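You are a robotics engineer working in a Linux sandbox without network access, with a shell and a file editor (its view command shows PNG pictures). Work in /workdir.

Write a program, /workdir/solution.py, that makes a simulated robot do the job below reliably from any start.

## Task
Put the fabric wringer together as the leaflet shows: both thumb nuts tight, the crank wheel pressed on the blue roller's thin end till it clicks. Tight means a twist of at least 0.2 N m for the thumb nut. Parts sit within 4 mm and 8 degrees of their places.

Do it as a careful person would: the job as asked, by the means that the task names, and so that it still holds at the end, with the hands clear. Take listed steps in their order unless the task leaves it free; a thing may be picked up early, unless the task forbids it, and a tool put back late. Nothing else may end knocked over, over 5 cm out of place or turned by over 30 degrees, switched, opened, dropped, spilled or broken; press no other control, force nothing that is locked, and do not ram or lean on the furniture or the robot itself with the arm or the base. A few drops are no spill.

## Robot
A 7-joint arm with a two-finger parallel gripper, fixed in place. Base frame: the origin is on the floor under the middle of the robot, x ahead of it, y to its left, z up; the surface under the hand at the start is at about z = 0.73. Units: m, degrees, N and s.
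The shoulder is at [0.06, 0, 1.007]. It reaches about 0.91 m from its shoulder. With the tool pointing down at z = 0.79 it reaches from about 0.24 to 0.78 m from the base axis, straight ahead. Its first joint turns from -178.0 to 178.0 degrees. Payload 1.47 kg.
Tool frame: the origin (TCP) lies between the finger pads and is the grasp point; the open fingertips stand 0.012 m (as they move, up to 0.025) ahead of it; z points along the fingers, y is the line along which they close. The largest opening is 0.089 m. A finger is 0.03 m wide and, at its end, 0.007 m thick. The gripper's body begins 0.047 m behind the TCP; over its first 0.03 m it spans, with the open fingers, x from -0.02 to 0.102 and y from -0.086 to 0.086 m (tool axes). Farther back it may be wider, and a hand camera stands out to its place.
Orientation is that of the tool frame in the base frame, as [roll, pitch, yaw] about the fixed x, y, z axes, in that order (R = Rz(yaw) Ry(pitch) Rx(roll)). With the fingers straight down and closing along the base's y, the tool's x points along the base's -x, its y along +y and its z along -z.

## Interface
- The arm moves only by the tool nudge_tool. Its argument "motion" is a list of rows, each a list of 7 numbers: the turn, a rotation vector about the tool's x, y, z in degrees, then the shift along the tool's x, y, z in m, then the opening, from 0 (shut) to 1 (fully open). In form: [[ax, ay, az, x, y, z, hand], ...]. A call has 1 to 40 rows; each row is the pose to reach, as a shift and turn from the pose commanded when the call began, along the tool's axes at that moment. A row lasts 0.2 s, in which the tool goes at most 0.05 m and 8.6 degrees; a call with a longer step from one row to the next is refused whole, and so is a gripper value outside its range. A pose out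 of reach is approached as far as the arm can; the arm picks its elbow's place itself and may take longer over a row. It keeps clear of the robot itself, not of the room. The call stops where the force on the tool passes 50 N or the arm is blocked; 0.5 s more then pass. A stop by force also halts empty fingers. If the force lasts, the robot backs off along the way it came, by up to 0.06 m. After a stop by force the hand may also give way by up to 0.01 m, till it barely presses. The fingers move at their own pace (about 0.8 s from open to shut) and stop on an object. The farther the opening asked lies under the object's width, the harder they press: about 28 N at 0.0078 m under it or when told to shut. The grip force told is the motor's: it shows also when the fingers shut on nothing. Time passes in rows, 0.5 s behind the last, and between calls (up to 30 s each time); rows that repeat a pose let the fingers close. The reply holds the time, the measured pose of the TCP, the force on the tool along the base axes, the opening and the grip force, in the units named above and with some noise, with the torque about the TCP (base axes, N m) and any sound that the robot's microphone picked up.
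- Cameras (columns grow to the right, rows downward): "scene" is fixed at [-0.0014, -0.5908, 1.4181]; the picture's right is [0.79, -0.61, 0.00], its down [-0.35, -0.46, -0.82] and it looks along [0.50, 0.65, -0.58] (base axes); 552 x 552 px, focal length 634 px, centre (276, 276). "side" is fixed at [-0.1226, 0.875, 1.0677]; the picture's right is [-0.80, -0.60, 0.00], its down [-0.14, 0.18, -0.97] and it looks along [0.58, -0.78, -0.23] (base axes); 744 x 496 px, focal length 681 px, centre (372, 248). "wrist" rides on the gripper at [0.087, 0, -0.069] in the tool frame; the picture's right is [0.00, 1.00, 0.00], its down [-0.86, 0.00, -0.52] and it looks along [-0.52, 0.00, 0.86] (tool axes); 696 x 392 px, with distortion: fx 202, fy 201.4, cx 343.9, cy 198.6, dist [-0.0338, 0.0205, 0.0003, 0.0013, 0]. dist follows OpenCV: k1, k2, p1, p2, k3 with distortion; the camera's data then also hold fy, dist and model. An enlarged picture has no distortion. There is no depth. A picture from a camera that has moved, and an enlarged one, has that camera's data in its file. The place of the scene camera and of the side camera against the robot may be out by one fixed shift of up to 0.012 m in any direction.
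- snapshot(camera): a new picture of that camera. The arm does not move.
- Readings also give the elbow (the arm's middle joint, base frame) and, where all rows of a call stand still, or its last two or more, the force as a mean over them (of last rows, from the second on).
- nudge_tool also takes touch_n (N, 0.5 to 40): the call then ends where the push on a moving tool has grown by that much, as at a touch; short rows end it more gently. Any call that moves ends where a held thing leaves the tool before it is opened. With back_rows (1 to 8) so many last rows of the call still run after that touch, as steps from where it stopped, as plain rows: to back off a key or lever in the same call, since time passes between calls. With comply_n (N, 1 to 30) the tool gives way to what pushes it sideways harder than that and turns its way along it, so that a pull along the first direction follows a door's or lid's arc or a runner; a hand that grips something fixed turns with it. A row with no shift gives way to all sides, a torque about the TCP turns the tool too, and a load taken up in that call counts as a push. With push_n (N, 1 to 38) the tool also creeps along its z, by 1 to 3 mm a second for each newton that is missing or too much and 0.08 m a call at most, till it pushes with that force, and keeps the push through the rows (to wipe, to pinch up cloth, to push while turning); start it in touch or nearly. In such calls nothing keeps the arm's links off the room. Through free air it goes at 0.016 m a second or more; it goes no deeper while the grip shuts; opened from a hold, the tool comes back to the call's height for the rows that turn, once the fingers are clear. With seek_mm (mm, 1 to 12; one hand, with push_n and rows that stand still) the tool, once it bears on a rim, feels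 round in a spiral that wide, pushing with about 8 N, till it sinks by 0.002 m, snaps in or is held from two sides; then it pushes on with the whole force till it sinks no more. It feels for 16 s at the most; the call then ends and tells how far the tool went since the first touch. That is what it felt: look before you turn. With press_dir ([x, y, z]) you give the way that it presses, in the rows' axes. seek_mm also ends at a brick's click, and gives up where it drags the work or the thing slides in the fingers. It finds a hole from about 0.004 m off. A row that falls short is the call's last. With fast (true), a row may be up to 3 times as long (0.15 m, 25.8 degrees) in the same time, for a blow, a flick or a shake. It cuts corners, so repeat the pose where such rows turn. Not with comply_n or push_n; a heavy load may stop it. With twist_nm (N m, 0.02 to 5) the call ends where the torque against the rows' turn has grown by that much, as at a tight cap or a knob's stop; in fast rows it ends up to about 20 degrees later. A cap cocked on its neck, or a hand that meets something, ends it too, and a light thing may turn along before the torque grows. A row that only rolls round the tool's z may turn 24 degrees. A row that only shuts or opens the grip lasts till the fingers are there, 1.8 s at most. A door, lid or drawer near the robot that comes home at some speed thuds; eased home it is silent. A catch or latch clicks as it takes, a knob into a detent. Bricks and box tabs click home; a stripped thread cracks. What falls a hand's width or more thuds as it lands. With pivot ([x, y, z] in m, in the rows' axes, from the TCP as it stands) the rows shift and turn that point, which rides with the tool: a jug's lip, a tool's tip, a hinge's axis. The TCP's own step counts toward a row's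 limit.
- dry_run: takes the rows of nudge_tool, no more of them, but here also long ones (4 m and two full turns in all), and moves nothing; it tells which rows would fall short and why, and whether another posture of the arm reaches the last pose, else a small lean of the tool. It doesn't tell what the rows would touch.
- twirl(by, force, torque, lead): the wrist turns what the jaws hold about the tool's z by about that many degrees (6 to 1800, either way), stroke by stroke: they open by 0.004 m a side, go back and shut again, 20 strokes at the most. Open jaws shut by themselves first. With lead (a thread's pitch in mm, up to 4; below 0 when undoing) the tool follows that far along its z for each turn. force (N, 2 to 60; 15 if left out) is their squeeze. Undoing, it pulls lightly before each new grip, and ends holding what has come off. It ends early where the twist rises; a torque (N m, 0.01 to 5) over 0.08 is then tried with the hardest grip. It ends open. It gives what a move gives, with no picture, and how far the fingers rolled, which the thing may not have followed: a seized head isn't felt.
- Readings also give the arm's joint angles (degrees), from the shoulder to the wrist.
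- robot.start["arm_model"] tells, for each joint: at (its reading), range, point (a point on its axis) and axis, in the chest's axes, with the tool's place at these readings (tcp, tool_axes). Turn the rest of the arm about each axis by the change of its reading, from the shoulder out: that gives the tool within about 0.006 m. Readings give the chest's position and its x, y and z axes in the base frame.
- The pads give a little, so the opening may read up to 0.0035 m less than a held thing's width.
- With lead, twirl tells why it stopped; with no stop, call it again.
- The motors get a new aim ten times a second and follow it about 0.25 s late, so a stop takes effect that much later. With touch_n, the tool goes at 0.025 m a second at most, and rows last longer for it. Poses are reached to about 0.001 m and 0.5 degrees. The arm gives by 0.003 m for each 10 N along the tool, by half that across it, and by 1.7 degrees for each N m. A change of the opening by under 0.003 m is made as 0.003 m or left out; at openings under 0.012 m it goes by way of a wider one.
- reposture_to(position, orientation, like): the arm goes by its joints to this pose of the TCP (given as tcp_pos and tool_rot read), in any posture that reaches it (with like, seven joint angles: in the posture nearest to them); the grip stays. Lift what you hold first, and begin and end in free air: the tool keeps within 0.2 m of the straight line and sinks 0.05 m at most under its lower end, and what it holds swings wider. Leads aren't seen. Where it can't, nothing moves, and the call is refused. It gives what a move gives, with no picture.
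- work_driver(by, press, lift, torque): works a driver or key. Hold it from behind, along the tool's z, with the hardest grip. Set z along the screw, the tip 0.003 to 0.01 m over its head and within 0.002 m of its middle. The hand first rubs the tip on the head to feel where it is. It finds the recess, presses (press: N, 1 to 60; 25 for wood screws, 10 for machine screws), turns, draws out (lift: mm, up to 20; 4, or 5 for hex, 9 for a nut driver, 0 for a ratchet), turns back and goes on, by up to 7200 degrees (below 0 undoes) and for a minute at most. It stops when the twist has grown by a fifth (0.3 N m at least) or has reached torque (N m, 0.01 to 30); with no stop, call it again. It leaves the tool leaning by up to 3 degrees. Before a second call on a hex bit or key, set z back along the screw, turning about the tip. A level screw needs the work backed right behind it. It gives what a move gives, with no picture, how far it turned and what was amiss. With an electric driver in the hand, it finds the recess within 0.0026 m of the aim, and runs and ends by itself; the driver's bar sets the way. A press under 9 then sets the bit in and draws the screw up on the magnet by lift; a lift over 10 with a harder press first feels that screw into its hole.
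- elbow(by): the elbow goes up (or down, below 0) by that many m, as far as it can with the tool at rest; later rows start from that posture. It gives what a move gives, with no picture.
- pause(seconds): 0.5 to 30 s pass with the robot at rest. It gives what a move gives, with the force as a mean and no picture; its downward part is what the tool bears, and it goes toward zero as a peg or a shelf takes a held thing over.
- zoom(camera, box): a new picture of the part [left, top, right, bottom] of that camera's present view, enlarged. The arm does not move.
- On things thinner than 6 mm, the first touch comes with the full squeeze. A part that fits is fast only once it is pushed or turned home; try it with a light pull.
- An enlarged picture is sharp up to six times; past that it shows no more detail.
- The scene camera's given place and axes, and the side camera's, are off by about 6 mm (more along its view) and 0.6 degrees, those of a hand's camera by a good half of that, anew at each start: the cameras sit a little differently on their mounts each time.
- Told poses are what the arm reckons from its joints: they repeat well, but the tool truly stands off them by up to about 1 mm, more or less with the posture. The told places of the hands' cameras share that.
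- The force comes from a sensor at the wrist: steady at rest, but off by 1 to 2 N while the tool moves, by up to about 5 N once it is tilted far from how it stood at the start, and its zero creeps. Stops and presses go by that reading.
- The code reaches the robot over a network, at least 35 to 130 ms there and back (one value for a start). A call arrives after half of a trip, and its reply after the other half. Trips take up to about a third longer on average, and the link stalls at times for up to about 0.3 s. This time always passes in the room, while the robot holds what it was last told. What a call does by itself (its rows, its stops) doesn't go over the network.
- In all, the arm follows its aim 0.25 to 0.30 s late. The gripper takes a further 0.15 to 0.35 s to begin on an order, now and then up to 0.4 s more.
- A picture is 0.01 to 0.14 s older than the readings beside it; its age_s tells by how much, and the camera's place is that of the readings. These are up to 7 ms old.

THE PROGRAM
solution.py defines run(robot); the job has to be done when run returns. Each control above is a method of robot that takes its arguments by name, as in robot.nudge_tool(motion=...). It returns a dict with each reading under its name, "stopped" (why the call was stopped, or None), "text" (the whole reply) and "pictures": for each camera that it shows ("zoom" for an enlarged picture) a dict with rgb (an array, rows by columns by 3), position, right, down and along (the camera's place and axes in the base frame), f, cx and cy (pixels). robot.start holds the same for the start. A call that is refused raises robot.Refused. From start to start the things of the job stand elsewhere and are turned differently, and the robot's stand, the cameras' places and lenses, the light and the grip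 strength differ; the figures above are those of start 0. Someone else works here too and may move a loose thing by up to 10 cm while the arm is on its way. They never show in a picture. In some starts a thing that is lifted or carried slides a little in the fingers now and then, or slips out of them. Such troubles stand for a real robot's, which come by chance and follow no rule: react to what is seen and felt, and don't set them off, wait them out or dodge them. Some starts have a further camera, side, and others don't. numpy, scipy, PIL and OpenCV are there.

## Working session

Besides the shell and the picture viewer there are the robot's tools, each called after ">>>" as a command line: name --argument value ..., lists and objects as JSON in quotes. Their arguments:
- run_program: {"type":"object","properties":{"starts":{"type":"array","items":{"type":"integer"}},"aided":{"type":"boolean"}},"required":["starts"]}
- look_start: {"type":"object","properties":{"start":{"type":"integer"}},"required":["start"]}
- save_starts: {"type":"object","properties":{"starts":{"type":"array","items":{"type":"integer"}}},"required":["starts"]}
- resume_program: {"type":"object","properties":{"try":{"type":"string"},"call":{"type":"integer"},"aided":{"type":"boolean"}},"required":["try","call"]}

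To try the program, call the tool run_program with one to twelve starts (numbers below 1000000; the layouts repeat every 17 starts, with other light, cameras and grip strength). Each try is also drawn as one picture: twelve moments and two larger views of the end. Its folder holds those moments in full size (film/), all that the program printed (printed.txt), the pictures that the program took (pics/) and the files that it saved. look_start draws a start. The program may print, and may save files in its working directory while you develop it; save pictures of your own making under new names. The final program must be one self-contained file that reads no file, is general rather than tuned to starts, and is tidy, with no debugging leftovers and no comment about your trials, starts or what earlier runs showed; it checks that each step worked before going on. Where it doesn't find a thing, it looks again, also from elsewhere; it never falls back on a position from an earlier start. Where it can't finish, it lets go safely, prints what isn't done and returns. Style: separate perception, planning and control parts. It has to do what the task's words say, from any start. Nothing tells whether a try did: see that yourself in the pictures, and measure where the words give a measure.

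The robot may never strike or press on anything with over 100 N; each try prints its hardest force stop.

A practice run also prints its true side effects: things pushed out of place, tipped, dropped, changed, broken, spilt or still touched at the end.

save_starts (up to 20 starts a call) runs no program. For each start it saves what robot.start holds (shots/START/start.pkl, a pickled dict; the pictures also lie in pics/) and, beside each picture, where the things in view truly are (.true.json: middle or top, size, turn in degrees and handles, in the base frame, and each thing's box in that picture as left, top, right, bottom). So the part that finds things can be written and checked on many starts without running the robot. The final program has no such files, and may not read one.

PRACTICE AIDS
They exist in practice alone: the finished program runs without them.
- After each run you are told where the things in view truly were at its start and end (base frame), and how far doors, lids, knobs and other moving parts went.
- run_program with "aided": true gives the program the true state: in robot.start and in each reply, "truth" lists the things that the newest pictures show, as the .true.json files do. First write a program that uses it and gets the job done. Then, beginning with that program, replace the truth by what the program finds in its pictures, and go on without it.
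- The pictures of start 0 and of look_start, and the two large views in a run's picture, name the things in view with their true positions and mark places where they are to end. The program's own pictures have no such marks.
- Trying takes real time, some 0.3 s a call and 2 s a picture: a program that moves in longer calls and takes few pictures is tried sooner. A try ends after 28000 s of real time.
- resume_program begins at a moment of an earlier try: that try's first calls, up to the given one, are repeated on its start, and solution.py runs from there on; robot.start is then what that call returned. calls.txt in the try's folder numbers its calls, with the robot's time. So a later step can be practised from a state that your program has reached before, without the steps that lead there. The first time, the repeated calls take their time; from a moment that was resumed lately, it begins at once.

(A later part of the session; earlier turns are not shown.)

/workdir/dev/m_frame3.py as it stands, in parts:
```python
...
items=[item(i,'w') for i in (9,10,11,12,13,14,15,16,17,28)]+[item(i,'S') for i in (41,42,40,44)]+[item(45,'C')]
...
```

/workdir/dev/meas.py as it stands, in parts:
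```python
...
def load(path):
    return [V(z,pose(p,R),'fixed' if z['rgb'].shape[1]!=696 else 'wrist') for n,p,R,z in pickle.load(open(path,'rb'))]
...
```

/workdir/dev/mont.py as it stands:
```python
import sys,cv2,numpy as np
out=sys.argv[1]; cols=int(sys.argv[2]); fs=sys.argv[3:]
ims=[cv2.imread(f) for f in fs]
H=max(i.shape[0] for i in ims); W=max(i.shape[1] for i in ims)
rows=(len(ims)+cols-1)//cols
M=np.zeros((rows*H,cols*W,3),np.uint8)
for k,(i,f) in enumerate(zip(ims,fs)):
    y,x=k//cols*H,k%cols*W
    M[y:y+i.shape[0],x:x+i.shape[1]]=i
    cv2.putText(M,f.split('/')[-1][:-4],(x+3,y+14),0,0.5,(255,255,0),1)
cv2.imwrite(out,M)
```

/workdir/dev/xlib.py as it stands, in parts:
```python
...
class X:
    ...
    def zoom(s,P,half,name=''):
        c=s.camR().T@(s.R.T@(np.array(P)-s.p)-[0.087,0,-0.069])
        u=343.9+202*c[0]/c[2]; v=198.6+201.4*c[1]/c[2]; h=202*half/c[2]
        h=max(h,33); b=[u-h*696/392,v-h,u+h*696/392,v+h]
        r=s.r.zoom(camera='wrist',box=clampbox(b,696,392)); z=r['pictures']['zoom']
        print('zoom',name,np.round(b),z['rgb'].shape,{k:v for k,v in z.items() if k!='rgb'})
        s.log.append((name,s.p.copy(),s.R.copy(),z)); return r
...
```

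View /workdir/start0/pics/000_scene.png

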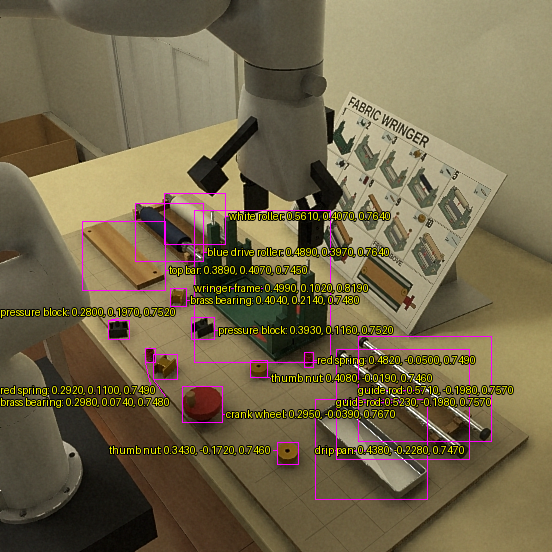

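```bash
cd /workdir; ls runs/*/pics | head -150; ls dev/d2 dev/d3; cat dev/lay2.py; python3 dev/lay2.py
```

```text
runs/002_start0/pics:
000_scene.json
000_scene.png
000_side.json
000_side.png
000_wrist.json
000_wrist.png
001_zoom.json
001_zoom.png
002_zoom.json
002_zoom.png
003_zoom.json
003_zoom.png
004_zoom.json
004_zoom.png
005_zoom.json
005_zoom.png
006_zoom.json
006_zoom.png
007_zoom.json
007_zoom.png
008_zoom.json
008_zoom.png
009_zoom.json
009_zoom.png
010_zoom.json
010_zoom.png
011_zoom.json
011_zoom.png
012_zoom.json
012_zoom.png
013_zoom.json
013_zoom.png

runs/003_start0/pics:
000_scene.json
000_scene.png
000_side.json
000_side.png
000_wrist.json
000_wrist.png
002_wrist.json
002_wrist.png
007_zoom.json
007_zoom.png
008_zoom.json
008_zoom.png
011_zoom.json
011_zoom.png
012_zoom.json
012_zoom.png
014_zoom.json
014_zoom.png
015_zoom.json
015_zoom.png

runs/004_start0/pics:
000_scene.json
000_scene.png
000_side.json
000_side.png
000_wrist.json
000_wrist.png

runs/005_start0/pics:
000_scene.json
000_scene.png
000_side.json
000_side.png
000_wrist.json
000_wrist.png
009_zoom.json
009_zoom.png
011_zoom.json
011_zoom.png
016_zoom.json
016_zoom.png
019_zoom.json
019_zoom.png
024_zoom.json
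024_zoom.png
026_zoom.json
026_zoom.png
028_zoom.json
028_zoom.png
030_zoom.json
030_zoom.png
033_zoom.json
033_zoom.png
038_zoom.json
038_zoom.png
040_zoom.json
040_zoom.png
041_zoom.json
041_zoom.png
045_zoom.json
045_zoom.png
046_zoom.json
046_zoom.png
048_zoom.json
048_zoom.png
053_zoom.json
053_zoom.png
054_zoom.json
054_zoom.png
055_zoom.json
055_zoom.png
059_zoom.json
059_zoom.png
064_zoom.json
064_zoom.png
069_zoom.json
069_zoom.png
073_zoom.json
073_zoom.png
078_zoom.json
078_zoom.png
083_zoom.json
083_zoom.png
087_zoom.json
087_zoom.png
092_zoom.json
092_zoom.png
096_zoom.json
096_zoom.png
101_zoom.json
101_zoom.png
105_zoom.json
105_zoom.png
110_zoom.json
110_zoom.png
111_zoom.json
111_zoom.png
115_zoom.json
115_zoom.png
116_zoom.json
116_zoom.png
121_zoom.json
121_zoom.png
125_zoom.json
125_zoom.png
126_zoom.json
126_zoom.png
127_zoom.json
127_zoom.png
129_zoom.json
129_zoom.png
130_zoom.json
130_zoom.png
131_zoom.json
dev/d2:
00_grip37_0.0888.png
01_grip37_0.021.png
02_grip-53_0.0888.png
03_grip-53_0.021.png
04_fing0.0888.png
05_fing0.0596.png
06_fing0.0396.png
07_fing0.0209.png
08_fing0.0.png
09_frame0.png
10_frame0L.png
11_frame0R.png
12_frame90.png
13_frameL.png
14_frameR.png
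15_frame-90.png
16_frameL.png
17_frameR.png
18_bearing.png
19_bearing.png
20_block.png
21_block.png
22_spring.png
23_spring.png
24_nut.png
25_nut.png
26_wheel.png
27_wheel.png
28_pan.png
29_rods.png
30_rodsL.png
31_bar.png
32_barR.png
33_rollers.png
34_blueR.png
35_whiteR.png
36_blueL.png
37_side.png
38_scene.png
39_side.png
40_side.png
41_side.png
42_side.png
43_side.png

dev/d3:
00_nut.png
01_nut.png
02_wheel.png
03_wheel.png
04_pan.png
05_pan.png
06_rods.png
07_rodsL.png
08_rodsR.png
09_bar.png
10_barR.png
11_barL.png
12_rollers.png
13_blueR.png
14_whiteR.png
15_blueL.png
16_whiteL.png
17_frame.png
18_fing0.0888.png
19_fing0.05.png
20_fing0.02.png
import json,pickle,numpy as np,cv2,glob
for s in range(17):
    d=pickle.load(open(f'shots/{s}/start.pkl','rb'))
    T={}
    for c in d['pictures']:
        for t in json.load(open(f'shots/{s}/pics/000_{c}.true.json'))['things']:
            T[(t['name'],tuple(t['centre']))]=t
    bar=[t for t in T.values() if t['name']=='top bar'][0]
    a=np.radians(bar['yaw']+90); R=np.array([[np.cos(a),-np.sin(a)],[np.sin(a),np.cos(a)]])
    o=np.array(bar['centre'][:2])-R@[0,.407]
    print('START',s,'matyaw',bar['yaw']+90,'o',o.round(3),'robot in mat',(R.T@-o).round(3))
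    out=[]
    for k,t in sorted(T.items()):
        p=R.T@(np.array(t['centre'][:2])-o)
        out.append(f"{t['name'].split()[-1]}({p[0]*1000:.0f},{p[1]*1000:.0f},y{(t['yaw']-bar['yaw']-90+180)%360-180:.0f},r{np.hypot(*t['centre'][:2])*1000:.0f}"+(f",TILT{t['tilt']}" if t['tilt'] and 'ro' not in t['name'] else '')+(f",Z{t['foot_top_z']}" if t['foot_top_z'][0]<.739 else '')+")")
    print('   ',' '.join(out))
START 0 matyaw 0.0 o [0.389 0.   ] robot in mat [-0.389  0.   ]
    roller(100,397,y-180,r630) bearing(-91,74,y-68,r307) bearing(15,214,y-45,r457) wheel(-94,-39,y-177,r298) pan(49,-228,y-90,r494) rod(134,-198,y0,r559) rod(182,-198,y0,r604) block(-109,197,y60,r342) block(4,116,y-91,r410) spring(-97,110,y-168,r312) spring(93,-50,y-165,r485) nut(-46,-172,y-90,r384) nut(19,-19,y-84,r408) bar(0,407,y-90,r563) roller(172,407,y-180,r693) frame(110,102,y-90,r509)
START 1 matyaw 45.0 o [0.432 0.315] robot in mat [-0.528  0.082]
    roller(100,398,y-180,r703) bearing(-97,140,y-40,r435) bearing(-47,68,y152,r482) wheel(-50,-267,y-90,r592) pan(49,-228,y-90,r656) rod(135,-198,y0,r720) rod(183,-198,y0,r764) block(-2,239,y-83,r549) block(3,-23,y167,r541) spring(10,137,y96,r541) spring(13,71,y43,r542) nut(-107,18,y-93,r426) nut(-56,-41,y120,r488) bar(0,407,y-90,r620) roller(172,408,y-180,r772) frame(110,102,y-90,r638)
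START 2 matyaw -1.0 o [ 0.538 -0.111] robot in mat [-0.54   0.102]
    roller(100,397,y-180,r705) bearing(-91,168,y43,r454) bearing(21,73,y-4,r561) wheel(-46,-269,y-90,r617) pan(53,-228,y-90,r678) rod(139,-198,y0,r741) rod(187,-198,y0,r786) block(-91,249,y-153,r472) block(104,10,y97,r650) spring(-133,-18,y168,r424,Z[0.73, 0.75]) spring(39,-65,y110,r603) nut(-111,111,y-60,r429) nut(2,21,y112,r547) bar(-0,407,y-90,r620) roller(172,407,y-180,r775) frame(69,188,y-178,r615)
START 3 matyaw 45.0 o [0.432 0.315] robot in mat [-0.528  0.082]
    roller(100,398,y-180,r703) bearing(-93,126,y102,r437) bearing(-105,50,y84,r424) wheel(-50,-267,y-90,r592) pan(49,-228,y-90,r656) rod(135,-198,y0,r720) rod(183,-198,y0,r764) block(-45,114,y-96,r485) block(-108,-49,y-20,r440) spring(-57,210,y-49,r489) spring(7,-7,y-173,r543) nut(-45,-171,y-90,r546) nut(80,-66,y-95,r626) bar(0,407,y-90,r620) roller(172,408,y-180,r772) frame(110,102,y-90,r638)
START 4 matyaw 44.0 o [0.477 0.281] robot in mat [-0.538  0.129]
    roller(100,397,y-180,r692) bearing(-54,253,y119,r500) bearing(16,114,y-140,r555) wheel(-51,-268,y-90,r628) pan(49,-228,y-90,r687) rod(134,-198,y0,r748) rod(182,-198,y0,r791) block(-114,-26,y-12,r452) block(-11,69,y-82,r531) spring(-95,198,y-15,r449) spring(-91,53,y-4,r454) nut(-69,-31,y38,r496) nut(-10,8,y-168,r542) bar(0,407,y-90,r606) roller(172,406,y-180,r762) frame(109,101,y-90,r648)
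START 5 matyaw 0.0 o [ 0.378 -0.132] robot in mat [-0.378  0.132]
    roller(100,397,y-180,r547) bearing(-100,200,y123,r286) bearing(-42,173,y101,r338) wheel(-50,-268,y-90,r517) pan(50,-228,y-90,r559) rod(135,-198,y0,r610) rod(183,-198,y0,r651) block(-105,-29,y-105,r317) block(5,194,y172,r388) spring(-97,132,y75,r281) spring(-12,237,y17,r381) nut(-111,51,y-122,r279) nut(-5,-0,y55,r396) bar(0,407,y-90,r467) roller(172,407,y-180,r615) frame(110,102,y-90,r489)
START 6 matyaw 1.0 o [ 0.437 -0.257] robot in mat [-0.433  0.265]
    roller(100,396,y-180,r548) bearing(-101,252,y-8,r332) bearing(-9,67,y88,r467) wheel(-56,-267,y-90,r652) pan(45,-228,y-90,r686) rod(130,-198,y0,r729) rod(178,-199,y0,r767) block(-11,-32,y139,r516) block(4,131,y38,r457) spring(-86,-25,y27,r452) spring(-41,191,y-130,r399) nut(-113,53,y51,r383) nut(-21,18,y5,r480) bar(0,407,y-90,r455) roller(172,406,y-180,r621) frame(108,101,y-90,r564)
START 7 matyaw -46.0 o [ 0.252 -0.294] robot in mat [-0.387  0.023]
    roller(101,397,y-180,r615) bearing(-102,-13,y-134,r287) bearing(17,15,y-170,r403) wheel(-48,-268,y-90,r446) pan(51,-228,y-90,r504) rod(136,-197,y0,r567) rod(185,-198,y0,r612) block(-99,60,y87,r290) block(13,78,y-58,r403) spring(-134,267,y-90,r351,TILT90,Z[0.728, 0.745]) spring(5,180,y174,r422) nut(29,-59,y129,r424) nut(-109,117,y-56,r292) bar(0,407,y-90,r545) roller(173,407,y-180,r679) frame(111,103,y-90,r504)
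START 8 matyaw 45.0 o [0.432 0.315] robot in mat [-0.528  0.082]
    roller(100,398,y-180,r703) bearing(-30,186,y-123,r508) bearing(-95,53,y-84,r434) wheel(-50,-267,y-90,r592) pan(49,-228,y-90,r656) rod(135,-198,y0,r720) rod(183,-198,y0,r764) block(-96,198,y140,r447) block(-95,109,y-28,r434) spring(-9,139,y-147,r522) spring(-20,-38,y-128,r523) nut(-84,2,y-50,r451) nut(34,-51,y-171,r578) bar(0,407,y-90,r620) roller(172,408,y-180,r772) frame(110,126,y-86,r640)
START 9 matyaw 46.0 o [0.418 0.206] robot in mat [-0.439  0.157]
    roller(100,396,y-180,r589) bearing(-88,128,y-90,r352) bearing(-7,-17,y-18,r466) wheel(-53,-268,y-90,r574) pan(48,-228,y-90,r620) rod(132,-199,y0,r673) rod(181,-199,y0,r715) block(-115,64,y-21,r337) block(46,-51,y-77,r527) spring(2,153,y62,r441) spring(-112,22,y162,r353) nut(-47,-110,y-90,r474) nut(-47,-172,y-90,r512) bar(-0,407,y-90,r505) roller(172,406,y-180,r659) frame(109,101,y-90,r551)
START 10 matyaw 45.0 o [0.472 0.283] robot in mat [-0.534  0.133]
    roller(100,396,y-180,r686) bearing(17,196,y146,r554) bearing(-112,-60,y150,r464) wheel(-54,-268,y-90,r626) pan(47,-228,y-90,r684) rod(132,-199,y0,r744) rod(180,-200,y0,r787) block(17,250,y94,r563) block(-98,75,y139,r439) spring(-88,148,y-52,r446) spring(-3,77,y19,r534) nut(-3,131,y134,r531) nut(-48,-171,y-90,r573) bar(0,407,y-90,r600) roller(172,406,y-180,r757) frame(108,101,y-90,r643)
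START 11 matyaw 0.0 o [ 0.528 -0.082] robot in mat [-0.528  0.082]
    roller(100,397,y-180,r703) bearing(-88,150,y88,r445) bearing(9,216,y-62,r553) wheel(-50,-268,y-90,r592) pan(50,-228,y-90,r656) rod(135,-198,y0,r720) rod(183,-198,y0,r764) block(-95,190,y-115,r446) block(80,-49,y-12,r622) spring(-92,72,y-144,r436) spring(43,-49,y-43,r586) nut(-111,-51,y32,r438) nut(-38,125,y-26,r492) bar(0,407,y-90,r620) roller(172,407,y-180,r772) frame(110,102,y-90,r638)
START 12 matyaw 45.0 o [0.432 0.244] robot in mat [-0.478  0.133]
    roller(100,398,y-180,r636) bearing(-25,205,y-87,r458) bearing(-0,141,y-22,r478) wheel(-50,-267,y-90,r585) pan(50,-227,y-90,r639) rod(135,-198,y0,r696) rod(183,-198,y0,r739) block(16,210,y-17,r500) block(75,172,y136,r554) spring(-81,-3,y-170,r420) spring(54,-72,y101,r570) nut(-93,183,y130,r389) nut(-45,-171,y-90,r529) bar(0,407,y-90,r551) roller(172,408,y-180,r706) frame(113,25,y-4,r601)
START 13 matyaw 44.0 o [0.429 0.256] robot in mat [-0.486  0.114]
    roller(101,397,y-180,r652) bearing(-94,144,y49,r394) bearing(27,-59,y19,r542) wheel(-45,-268,y-90,r584) pan(54,-228,y-90,r639) rod(139,-197,y0,r699) rod(187,-197,y0,r742) block(-42,210,y82,r455) block(-14,136,y-121,r473) spring(-109,69,y104,r380) spring(-6,4,y-85,r493) nut(-107,2,y39,r395) nut(24,69,y-7,r512) bar(0,407,y-90,r568) roller(172,408,y-180,r721) frame(112,103,y-90,r599)
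START 14 matyaw 46.0 o [0.472 0.293] robot in mat [-0.539  0.136]
    roller(100,397,y-180,r690) bearing(-60,266,y-127,r496) bearing(9,26,y-145,r558) wheel(-53,-267,y-90,r631) pan(46,-228,y-90,r689) rod(132,-199,y0,r749) rod(180,-199,y0,r793) block(-3,214,y-171,r542) block(-89,83,y108,r453) spring(-85,133,y-40,r453) spring(59,-48,y30,r625) nut(-130,24,y86,r423,TILT90,Z[0.725, 0.761]) nut(-113,-49,y9,r464) bar(-0,407,y-90,r603) roller(172,406,y-180,r760) frame(109,102,y-90,r648)
START 15 matyaw 45.0 o [0.396 0.351] robot in mat [-0.528  0.032]
    roller(100,396,y-180,r726) bearing(-86,93,y88,r446) bearing(-90,-39,y-98,r444) wheel(-50,-268,y-90,r564) pan(50,-229,y-90,r634) rod(135,-199,y0,r702) rod(182,-198,y0,r747) block(6,186,y83,r556) block(-93,48,y121,r436) spring(-113,268,y146,r478) spring(-6,-39,y-36,r527) nut(14,131,y-103,r551) nut(-45,-173,y-90,r524) bar(0,407,y-90,r648) roller(172,406,y-180,r794) frame(110,102,y-90,r642)
START 16 matyaw 44.0 o [0.455 0.162] robot in mat [-0.44   0.199]
    roller(100,397,y-180,r575) bearing(-99,237,y10,r343) bearing(-92,14,y12,r394) wheel(-46,-268,y-90,r611) pan(54,-229,y-90,r653) rod(139,-198,y0,r702) rod(187,-197,y0,r741) block(-42,237,y17,r400) block(-91,-46,y-173,r426) spring(6,203,y152,r445) spring(9,-1,y-22,r492) nut(-121,68,y46,r345,TILT57,Z[0.723, 0.762]) nut(92,-53,y167,r589) bar(0,407,y-90,r486) roller(172,408,y-180,r646) frame(111,102,y-90,r560)
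```

```bash
cd /workdir; python3 -c "
import pickle
s=pickle.load(open('shots/0/start.pkl','rb'))
for k,v in s.items():
    if k=='pictures': print({c:{a:b for a,b in p.items() if a!='rgb'} for c,p in v.items()})
    else: print(k,v)
"; cat dev/m_frame3.py; cat dev/m_parts.py
```

```text
stopped None
text time_s: 0.0
tcp_pos: [0.3728, -0.1199, 1.0732]
tool_rot: [-180.0, 0.0, -180.0]
ft_force: [0.0, 0.0, 0.0]
wrist_torque: [0.0, 0.0, 0.0]
grip_width: 0.0888
gripper_force: 0.1
joint angles: [-85.7, -44.6, 43.2, 123.9, 28.7, 91.7, 128.9]
elbow: [0.0831, 0.1809, 1.243]
chest position: [0.0001, -0.0, 1.007]
chest axes: [[1.0, 0.0, 0.0], [0.0, 1.0, 0.0], [0.0, 0.0, 1.0]]
time_s 0.0
tcp_pos [0.3728, -0.1199, 1.0732]
tool_rot [-180.0, 0.0, -180.0]
ft_force [0.0, 0.0, 0.0]
wrist_torque [0.0, 0.0, 0.0]
grip_width 0.0888
gripper_force 0.1
joint angles [-85.7, -44.6, 43.2, 123.9, 28.7, 91.7, 128.9]
elbow [0.0831, 0.1809, 1.243]
chest position [0.0001, -0.0, 1.007]
chest axes [[1.0, 0.0, 0.0], [0.0, 1.0, 0.0], [0.0, 0.0, 1.0]]
{'scene': {'position': array([-1.4000e-03, -5.9080e-01,  1.4181e+00]), 'right': array([ 0.794 , -0.6079,  0.    ]), 'down': array([-0.3516, -0.4593, -0.8157]), 'along': array([ 0.4959,  0.6477, -0.5784]), 'f': 634.4, 'cx': 276.0, 'cy': 276.0, 'age_s': 0.127}, 'wrist': {'position': array([ 0.2865, -0.1201,  1.1428]), 'right': array([-6.e-04,  1.e+00,  4.e-04]), 'down': array([8.564e-01, 2.000e-04, 5.165e-01]), 'along': array([ 5.165e-01,  7.000e-04, -8.564e-01]), 'f': 202.0, 'cx': 343.9, 'cy': 198.6, 'fy': 201.4, 'dist': array([-0.0338,  0.0205,  0.0003,  0.0013,  0.    ]), 'model': 'radial', 'age_s': 0.106}, 'side': {'position': array([-0.1226,  0.875 ,  1.0677]), 'right': array([-0.8003, -0.5996,  0.    ]), 'down': array([-0.135 ,  0.1801, -0.9743]), 'along':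 array([ 0.5843, -0.7797, -0.2251]), 'f': 681.4, 'cx': 372.0, 'cy': 248.0, 'age_s': 0.126}}
arm_model {'at': [-85.73, -44.57, 43.17, 123.85, 28.7, 91.67, 128.9], 'range': [[-175.0, 175.0], [-116.0, 118.0], [-175.0, 175.0], [-3.0, 181.0], [-175.0, 175.0], [-95.0, 178.0], [-175.0, 175.0]], 'point': [[0.06, 0.0, 0.0], [0.06, 0.0, 0.0], [0.0447, 0.2051, 0.2087], [0.0825, 0.1805, 0.2356], [0.3253, -0.061, 0.3132], [0.3253, -0.061, 0.3132], [0.373, -0.1201, 0.2161]], 'axis': [[0.0, 0.0, 1.0], [0.9972, 0.0745, 0.0], [-0.0523, 0.6999, 0.7124], [0.691, 0.5404, -0.4802], [0.6279, -0.7778, 0.0282], [0.7781, 0.6282, -0.0002], [-0.0006, 0.0005, -1.0]], 'slides': [False, False, False, False, False, False, False], 'tcp': [0.3729, -0.12, 0.0664], 'tool_axes': [[-1.0, -0.0003, 0.0006], [-0.0003, 1.0, 0.0005], [-0.0006, 0.0005, -1.0]]}
exec(open('/workdir/dev/meas.py').read())
L=load('/workdir/runs/005_start0/log.pkl')
import json
for i in (7,9):
    z=json.load(open(f'/workdir/runs/002_start0/pics/{i:03d}_zoom.json')); z['rgb']=cv2.imread(f'/workdir/runs/002_start0/pics/{i:03d}_zoom.png')[:,:,::-1].copy(); L.append(V(z))
D=dict(ci=101,co=115,s=8,po=27,top=136,st=37,sh=69,sz=79,li=50,lo=56,lz=79,bz=10,sx=108,sy=17.5,stop=160,pi=98,pO=118,py=15,pz=22,fx=81,fy=29,ft=3,fe=30,fz=15,ax0=39,ax1=86,ay0=35,ay1=55)
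def frame(d):
    b=[];c=[];l=[]
    for e in (-1,1):
        for s in (-1,1):
            b+=[(e*d['ci'],e*d['co'],s*d['s'],s*d['po'],d['bz'],d['top']),(e*d['ci'],e*d['co'],s*d['po'],s*d['lo'],d['bz'],d['sh']),(e*d['ci'],e*d['co'],s*d['po'],s*d['st'],d['sh'],d['sz']),(e*d['ci'],e*d['co'],s*d['li'],s*d['lo'],d['sh'],d['lz'])]
            b+=[(e*d['fe'],e*d['fx'],s*d['fy'],s*(d['fy']+d['ft']),d['bz'],d['fz'])]
        b+=[(e*d['pi'],e*d['pO'],-d['py'],d['py'],d['bz'],d['pz']),(e*d['fx'],e*(d['fx']+d['ft']),-d['fy']-d['ft'],d['fy']+d['ft'],d['bz'],d['fz'])]
        c+=[(e*d['sx'],e*d['sy'],3,d['top'],d['stop'])]
        t=[(d['ax0'],e*d['ay0'],d['bz']+.3),(d['ax0'],e*d['ay1'],d['bz']+.3),(d['ax1'],e*(d['ay0']+d['ay1'])/2,d['bz']+.3)]
        l+=[(t[i],t[i-1]) for i in range(3)]
    return Solid(b,c,l,plain_boxes=[(-121,121,-58,58,0,d['bz'])])
fr=cache(frame,list(D))
F0=pose([0.499,0.102,0.739],turn(Z,-90))
def item(i,p): 
    v=L[i]; return v,lambda x:(fr(x),inverse(v.told@tw(x,p)@tw(x,f'v{i}'))@F0@tw(x,'F'))
items=[item(i,'w') for i in (9,10,11,12,13,14,15,16,17,28)]+[item(i,'S') for i in (41,42,40,44)]+[item(45,'C')]


x=pickle.load(open('/workdir/dev/x_frame2.pkl','rb'))
for k in 'top sh sz lz bz pz fz'.split(): x[k]+=1.1
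x.update(ft=3,stop=159.5,pi=95,pO=115,ax1=89,wz=x['wz']-1,**six('S',0,0))
dx,dy=coarse(items[13],x); x['Sb']=-math.degrees(dx/L[44].f); x['Sa']=math.degrees(dy/L[44].f)
x=fit(items[13:14],x,six('S',8,1),Ls=(10,8,5,4,3),step=0.003)
sig={**six('w',3,.4),**six('S',10,1),**six('C',10,1),'Fx':.3,'Fy':.3,'Fc':.3}
x=fit(items,x,sig,Ls=(6,5,4,3),step=0.002)
sig.update({k:3 for k in D if k not in('bz',)}); 
for i in (9,12,15,28): sig.update(six(f'v{i}',0.3,0.05))
for k in sig: x.setdefault(k,0)
def item2(i,j):
    v=L[i]; return v,lambda x:(fr(x),inverse(v.told@tw(x,'w')@tw(x,f'v{j}'))@F0@tw(x,'F'))
items[:10]=[item2(i,j) for i,j in ((9,9),(10,9),(11,9),(12,12),(13,12),(14,12),(15,15),(16,15),(17,15),(28,28))]
x=fit(items,x,sig,Ls=(4,4,3,3,2,2),step=0.002)
draw([items[i] for i in (10,11,12,13)],x,'/workdir/dev/m.png',cols=2)
pickle.dump(x,open('/workdir/dev/x_frame3.pkl','wb'))
exec(open('/workdir/dev/meas.py').read())
A=load('/workdir/runs/005_start0/log.pkl'); B=load('/workdir/runs/006_start0/log.pkl')
X0=pickle.load(open('/workdir/dev/x_frame3.pkl','rb'))
ALL=[]
def go(name,views,P0,D,mk,free='xyc',fix=(),step=0.0007,Ls=(14,10,8,5,4,3,2,2),t=1.):
    so=cache(mk,list(D))
    def item(v,p,j): return v,lambda x:(so(x),inverse(v.told@tw(X0,p)@tw(x,f'v{j}'))@P0@tw(x,'P'))
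    items=[item(v,p,j) for j,(v,p) in enumerate(views)]
    sig={'P'+k:t for k in free}
    for j,(v,p) in enumerate(views):
        sig.update({f'v{j}x':.3,f'v{j}y':.3} if p=='w' else {f'v{j}x':1,f'v{j}y':1})
    x={**D,**{k:0 for k in sig}}
    print(name); import io,contextlib
    with contextlib.redirect_stdout(io.StringIO()): x=fit(items,x,sig,Ls=(14,10,6),step=step)
    sig.update({k:1.5 for k in D if k not in fix})
    x=fit(items,x,sig,Ls=Ls[2:],step=step)
    for v,fn in items: ALL.append((v,(lambda fn,x:lambda _:fn(x))(fn,x)))
def H(d,top): return [(d['i']*s,d['o']*s,-d['l'],d['l'],0,d['h']) for s in (-1,1)]+[(-d['i'],d['i'],-d['c'],d['c'],0,top)]
S='S';w='w'
which=sys.argv[1]
if which=='a':
  go('bearing',[(A[18],w),(A[19],w),(A[43],S)],pose([0.298,0.074,0.739],turn(Z,-68)),dict(i=7.5,o=10.5,l=15,h=18,c=7.5,ch=18),lambda d:Solid(H(d,d['ch'])),free='xyzc')
  go('block',[(A[20],w),(A[21],w),(A[43],S)],pose([0.28,0.197,0.739],turn(Z,60)),dict(i=7.5,o=10.5,l=15,h=18,c=7.5,r=4,p=26),lambda d:Solid(H(d,d['h']),[(0,0,d['r'],d['h'],d['p'])]),free='xyzc')
  go('spring',[(A[22],w),(A[23],w),(A[43],S)],pose([0.292,0.11,0.739]),dict(r=7,h=20,ri=4.7),lambda d:Solid([],[(0,0,d['r'],0,d['h'])],rings=[(0,0,d['ri'],d['h'])]),free='xyz')
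  go('nut',[(B[0],w),(B[1],w)],pose([0.343,-0.172,0.739]),dict(r=13.8,h=15,ri=3.3,c=7,ch=4),lambda d:Solid([],[(0,0,d['r'],d['ch'],d['h']),(0,0,d['c'],0,d['ch'])],rings=[(0,0,d['ri'],d['h'])]),free='xy')
  go('nut2',[(A[40],S)],pose([0.408,-0.019,0.739]),dict(r=13.8,h=15,ri=3.3,c=7,ch=4),lambda d:Solid([],[(0,0,d['r'],d['ch'],d['h']),(0,0,d['c'],0,d['ch'])],rings=[(0,0,d['ri'],d['h'])]),free='xy')
  go('wheel',[(B[2],w),(B[3],w),(A[39],S)],pose([0.295,-0.039,0.739],turn(Z,-177)),dict(r=27.7,z0=20,z1=31,hub=14,hx=20,hr=6.3,hz=55),lambda d:Solid([],[(0,0,d['r'],d['z0'],d['z1']),(0,0,d['hub'],0,d['z0']),(d['hx'],0,d['hr'],d['z1']+8,d['hz'])]),free='xyzc')
else:
  go('pan',[(B[4],w),(B[5],w),(A[39],S)],pose([0.438,-0.228,0.739],turn(Z,-90)),dict(l=80,w=28,h=16),lambda d:Solid([(-d['l'],d['l'],-d['w'],d['w'],0,d['h'])]),free='xyzc',step=0.0015)
  go('bar',[(B[9],w),(B[10],w),(B[11],w)],pose([0.389,0.407,0.739],turn(Z,-90)),dict(l=121,w=28,h=12,hx=105,hy=17.5,r=3.8),lambda d:Solid([(-d['l'],d['l'],-d['w'],d['w'],0,d['h'])],rings=[(s*d['hx'],s*d['hy'],d['r'],d['h']) for s in (-1,1)]),free='xyzc',fix=('l',),step=0.001)
  LY=turn(X,90)
  go('rod',[(B[6],w),(B[7],w),(B[8],w)],pose([0.523,-0.198,0.757],LY),dict(r=6,c=9,a=114,b=121),lambda d:Solid([],[(0,0,d['r'],-d['a'],d['a'])]+[(0,0,d['c'],s*d['a'],s*d['b']) for s in (-1,1)]),free='xyzb',step=0.001)
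  def roller(d,thin):
    return Solid([],[(0,0,d['R'],-d['l'],d['l']),(0,0,d['j'],-d['e'],d['e'])]+[(0,0,d['c'],s*d['c0'],s*d['c1']) for s in (-1,1)]+([(0,0,d['t'],d['e'],d['te'])] if thin else []))
  go('blue',[(B[12],w),(B[13],w),(B[15],w),(A[34],w),(A[37],S)],pose([0.489,0.407,0.764],LY),dict(R=18,l=78,j=7,e=119,c=11,c0=88,c1=92,t=5,te=139),lambda d:roller(d,1),free='xyzb',step=0.001)
  go('white',[(B[12],w),(B[14],w),(B[16],w)],pose([0.561,0.407,0.764],LY),dict(R=18,l=78,j=7,e=119,c=11,c0=88,c1=92),lambda d:roller(d,0),free='xyzb',step=0.001)
import copy
draw([(copy.copy(v),f) for v,f in ALL],None,'/workdir/dev/m.png',step=0.001)
```

```bash
cd /workdir; python3 dev/mont.py dev/m.png 3 dev/d2/09_frame0.png dev/d2/10_frame0L.png dev/d2/12_frame90.png dev/d2/41_side.png dev/d2/18_bearing.png dev/d2/20_block.png dev/d2/22_spring.png dev/d3/01_nut.png dev/d3/02_wheel.png; python3 -c "
import cv2,glob
for f in sorted(glob.glob('runs/002_start0/pics/*zoom.png')): print(f,cv2.imread(f).shape)"; python3 dev/mont.py dev/m2.png 3 runs/002_start0/pics/00[1-6]_zoom.png
```

```text
runs/002_start0/pics/001_zoom.png (496, 744, 3)
runs/002_start0/pics/002_zoom.png (496, 744, 3)
runs/002_start0/pics/003_zoom.png (496, 744, 3)
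runs/002_start0/pics/004_zoom.png (496, 744, 3)
runs/002_start0/pics/005_zoom.png (496, 744, 3)
runs/002_start0/pics/006_zoom.png (496, 744, 3)
runs/002_start0/pics/007_zoom.png (496, 744, 3)
runs/002_start0/pics/008_zoom.png (552, 552, 3)
runs/002_start0/pics/009_zoom.png (552, 552, 3)
runs/002_start0/pics/010_zoom.png (552, 552, 3)
runs/002_start0/pics/011_zoom.png (552, 552, 3)
runs/002_start0/pics/012_zoom.png (552, 552, 3)
runs/002_start0/pics/013_zoom.png (552, 552, 3)
```

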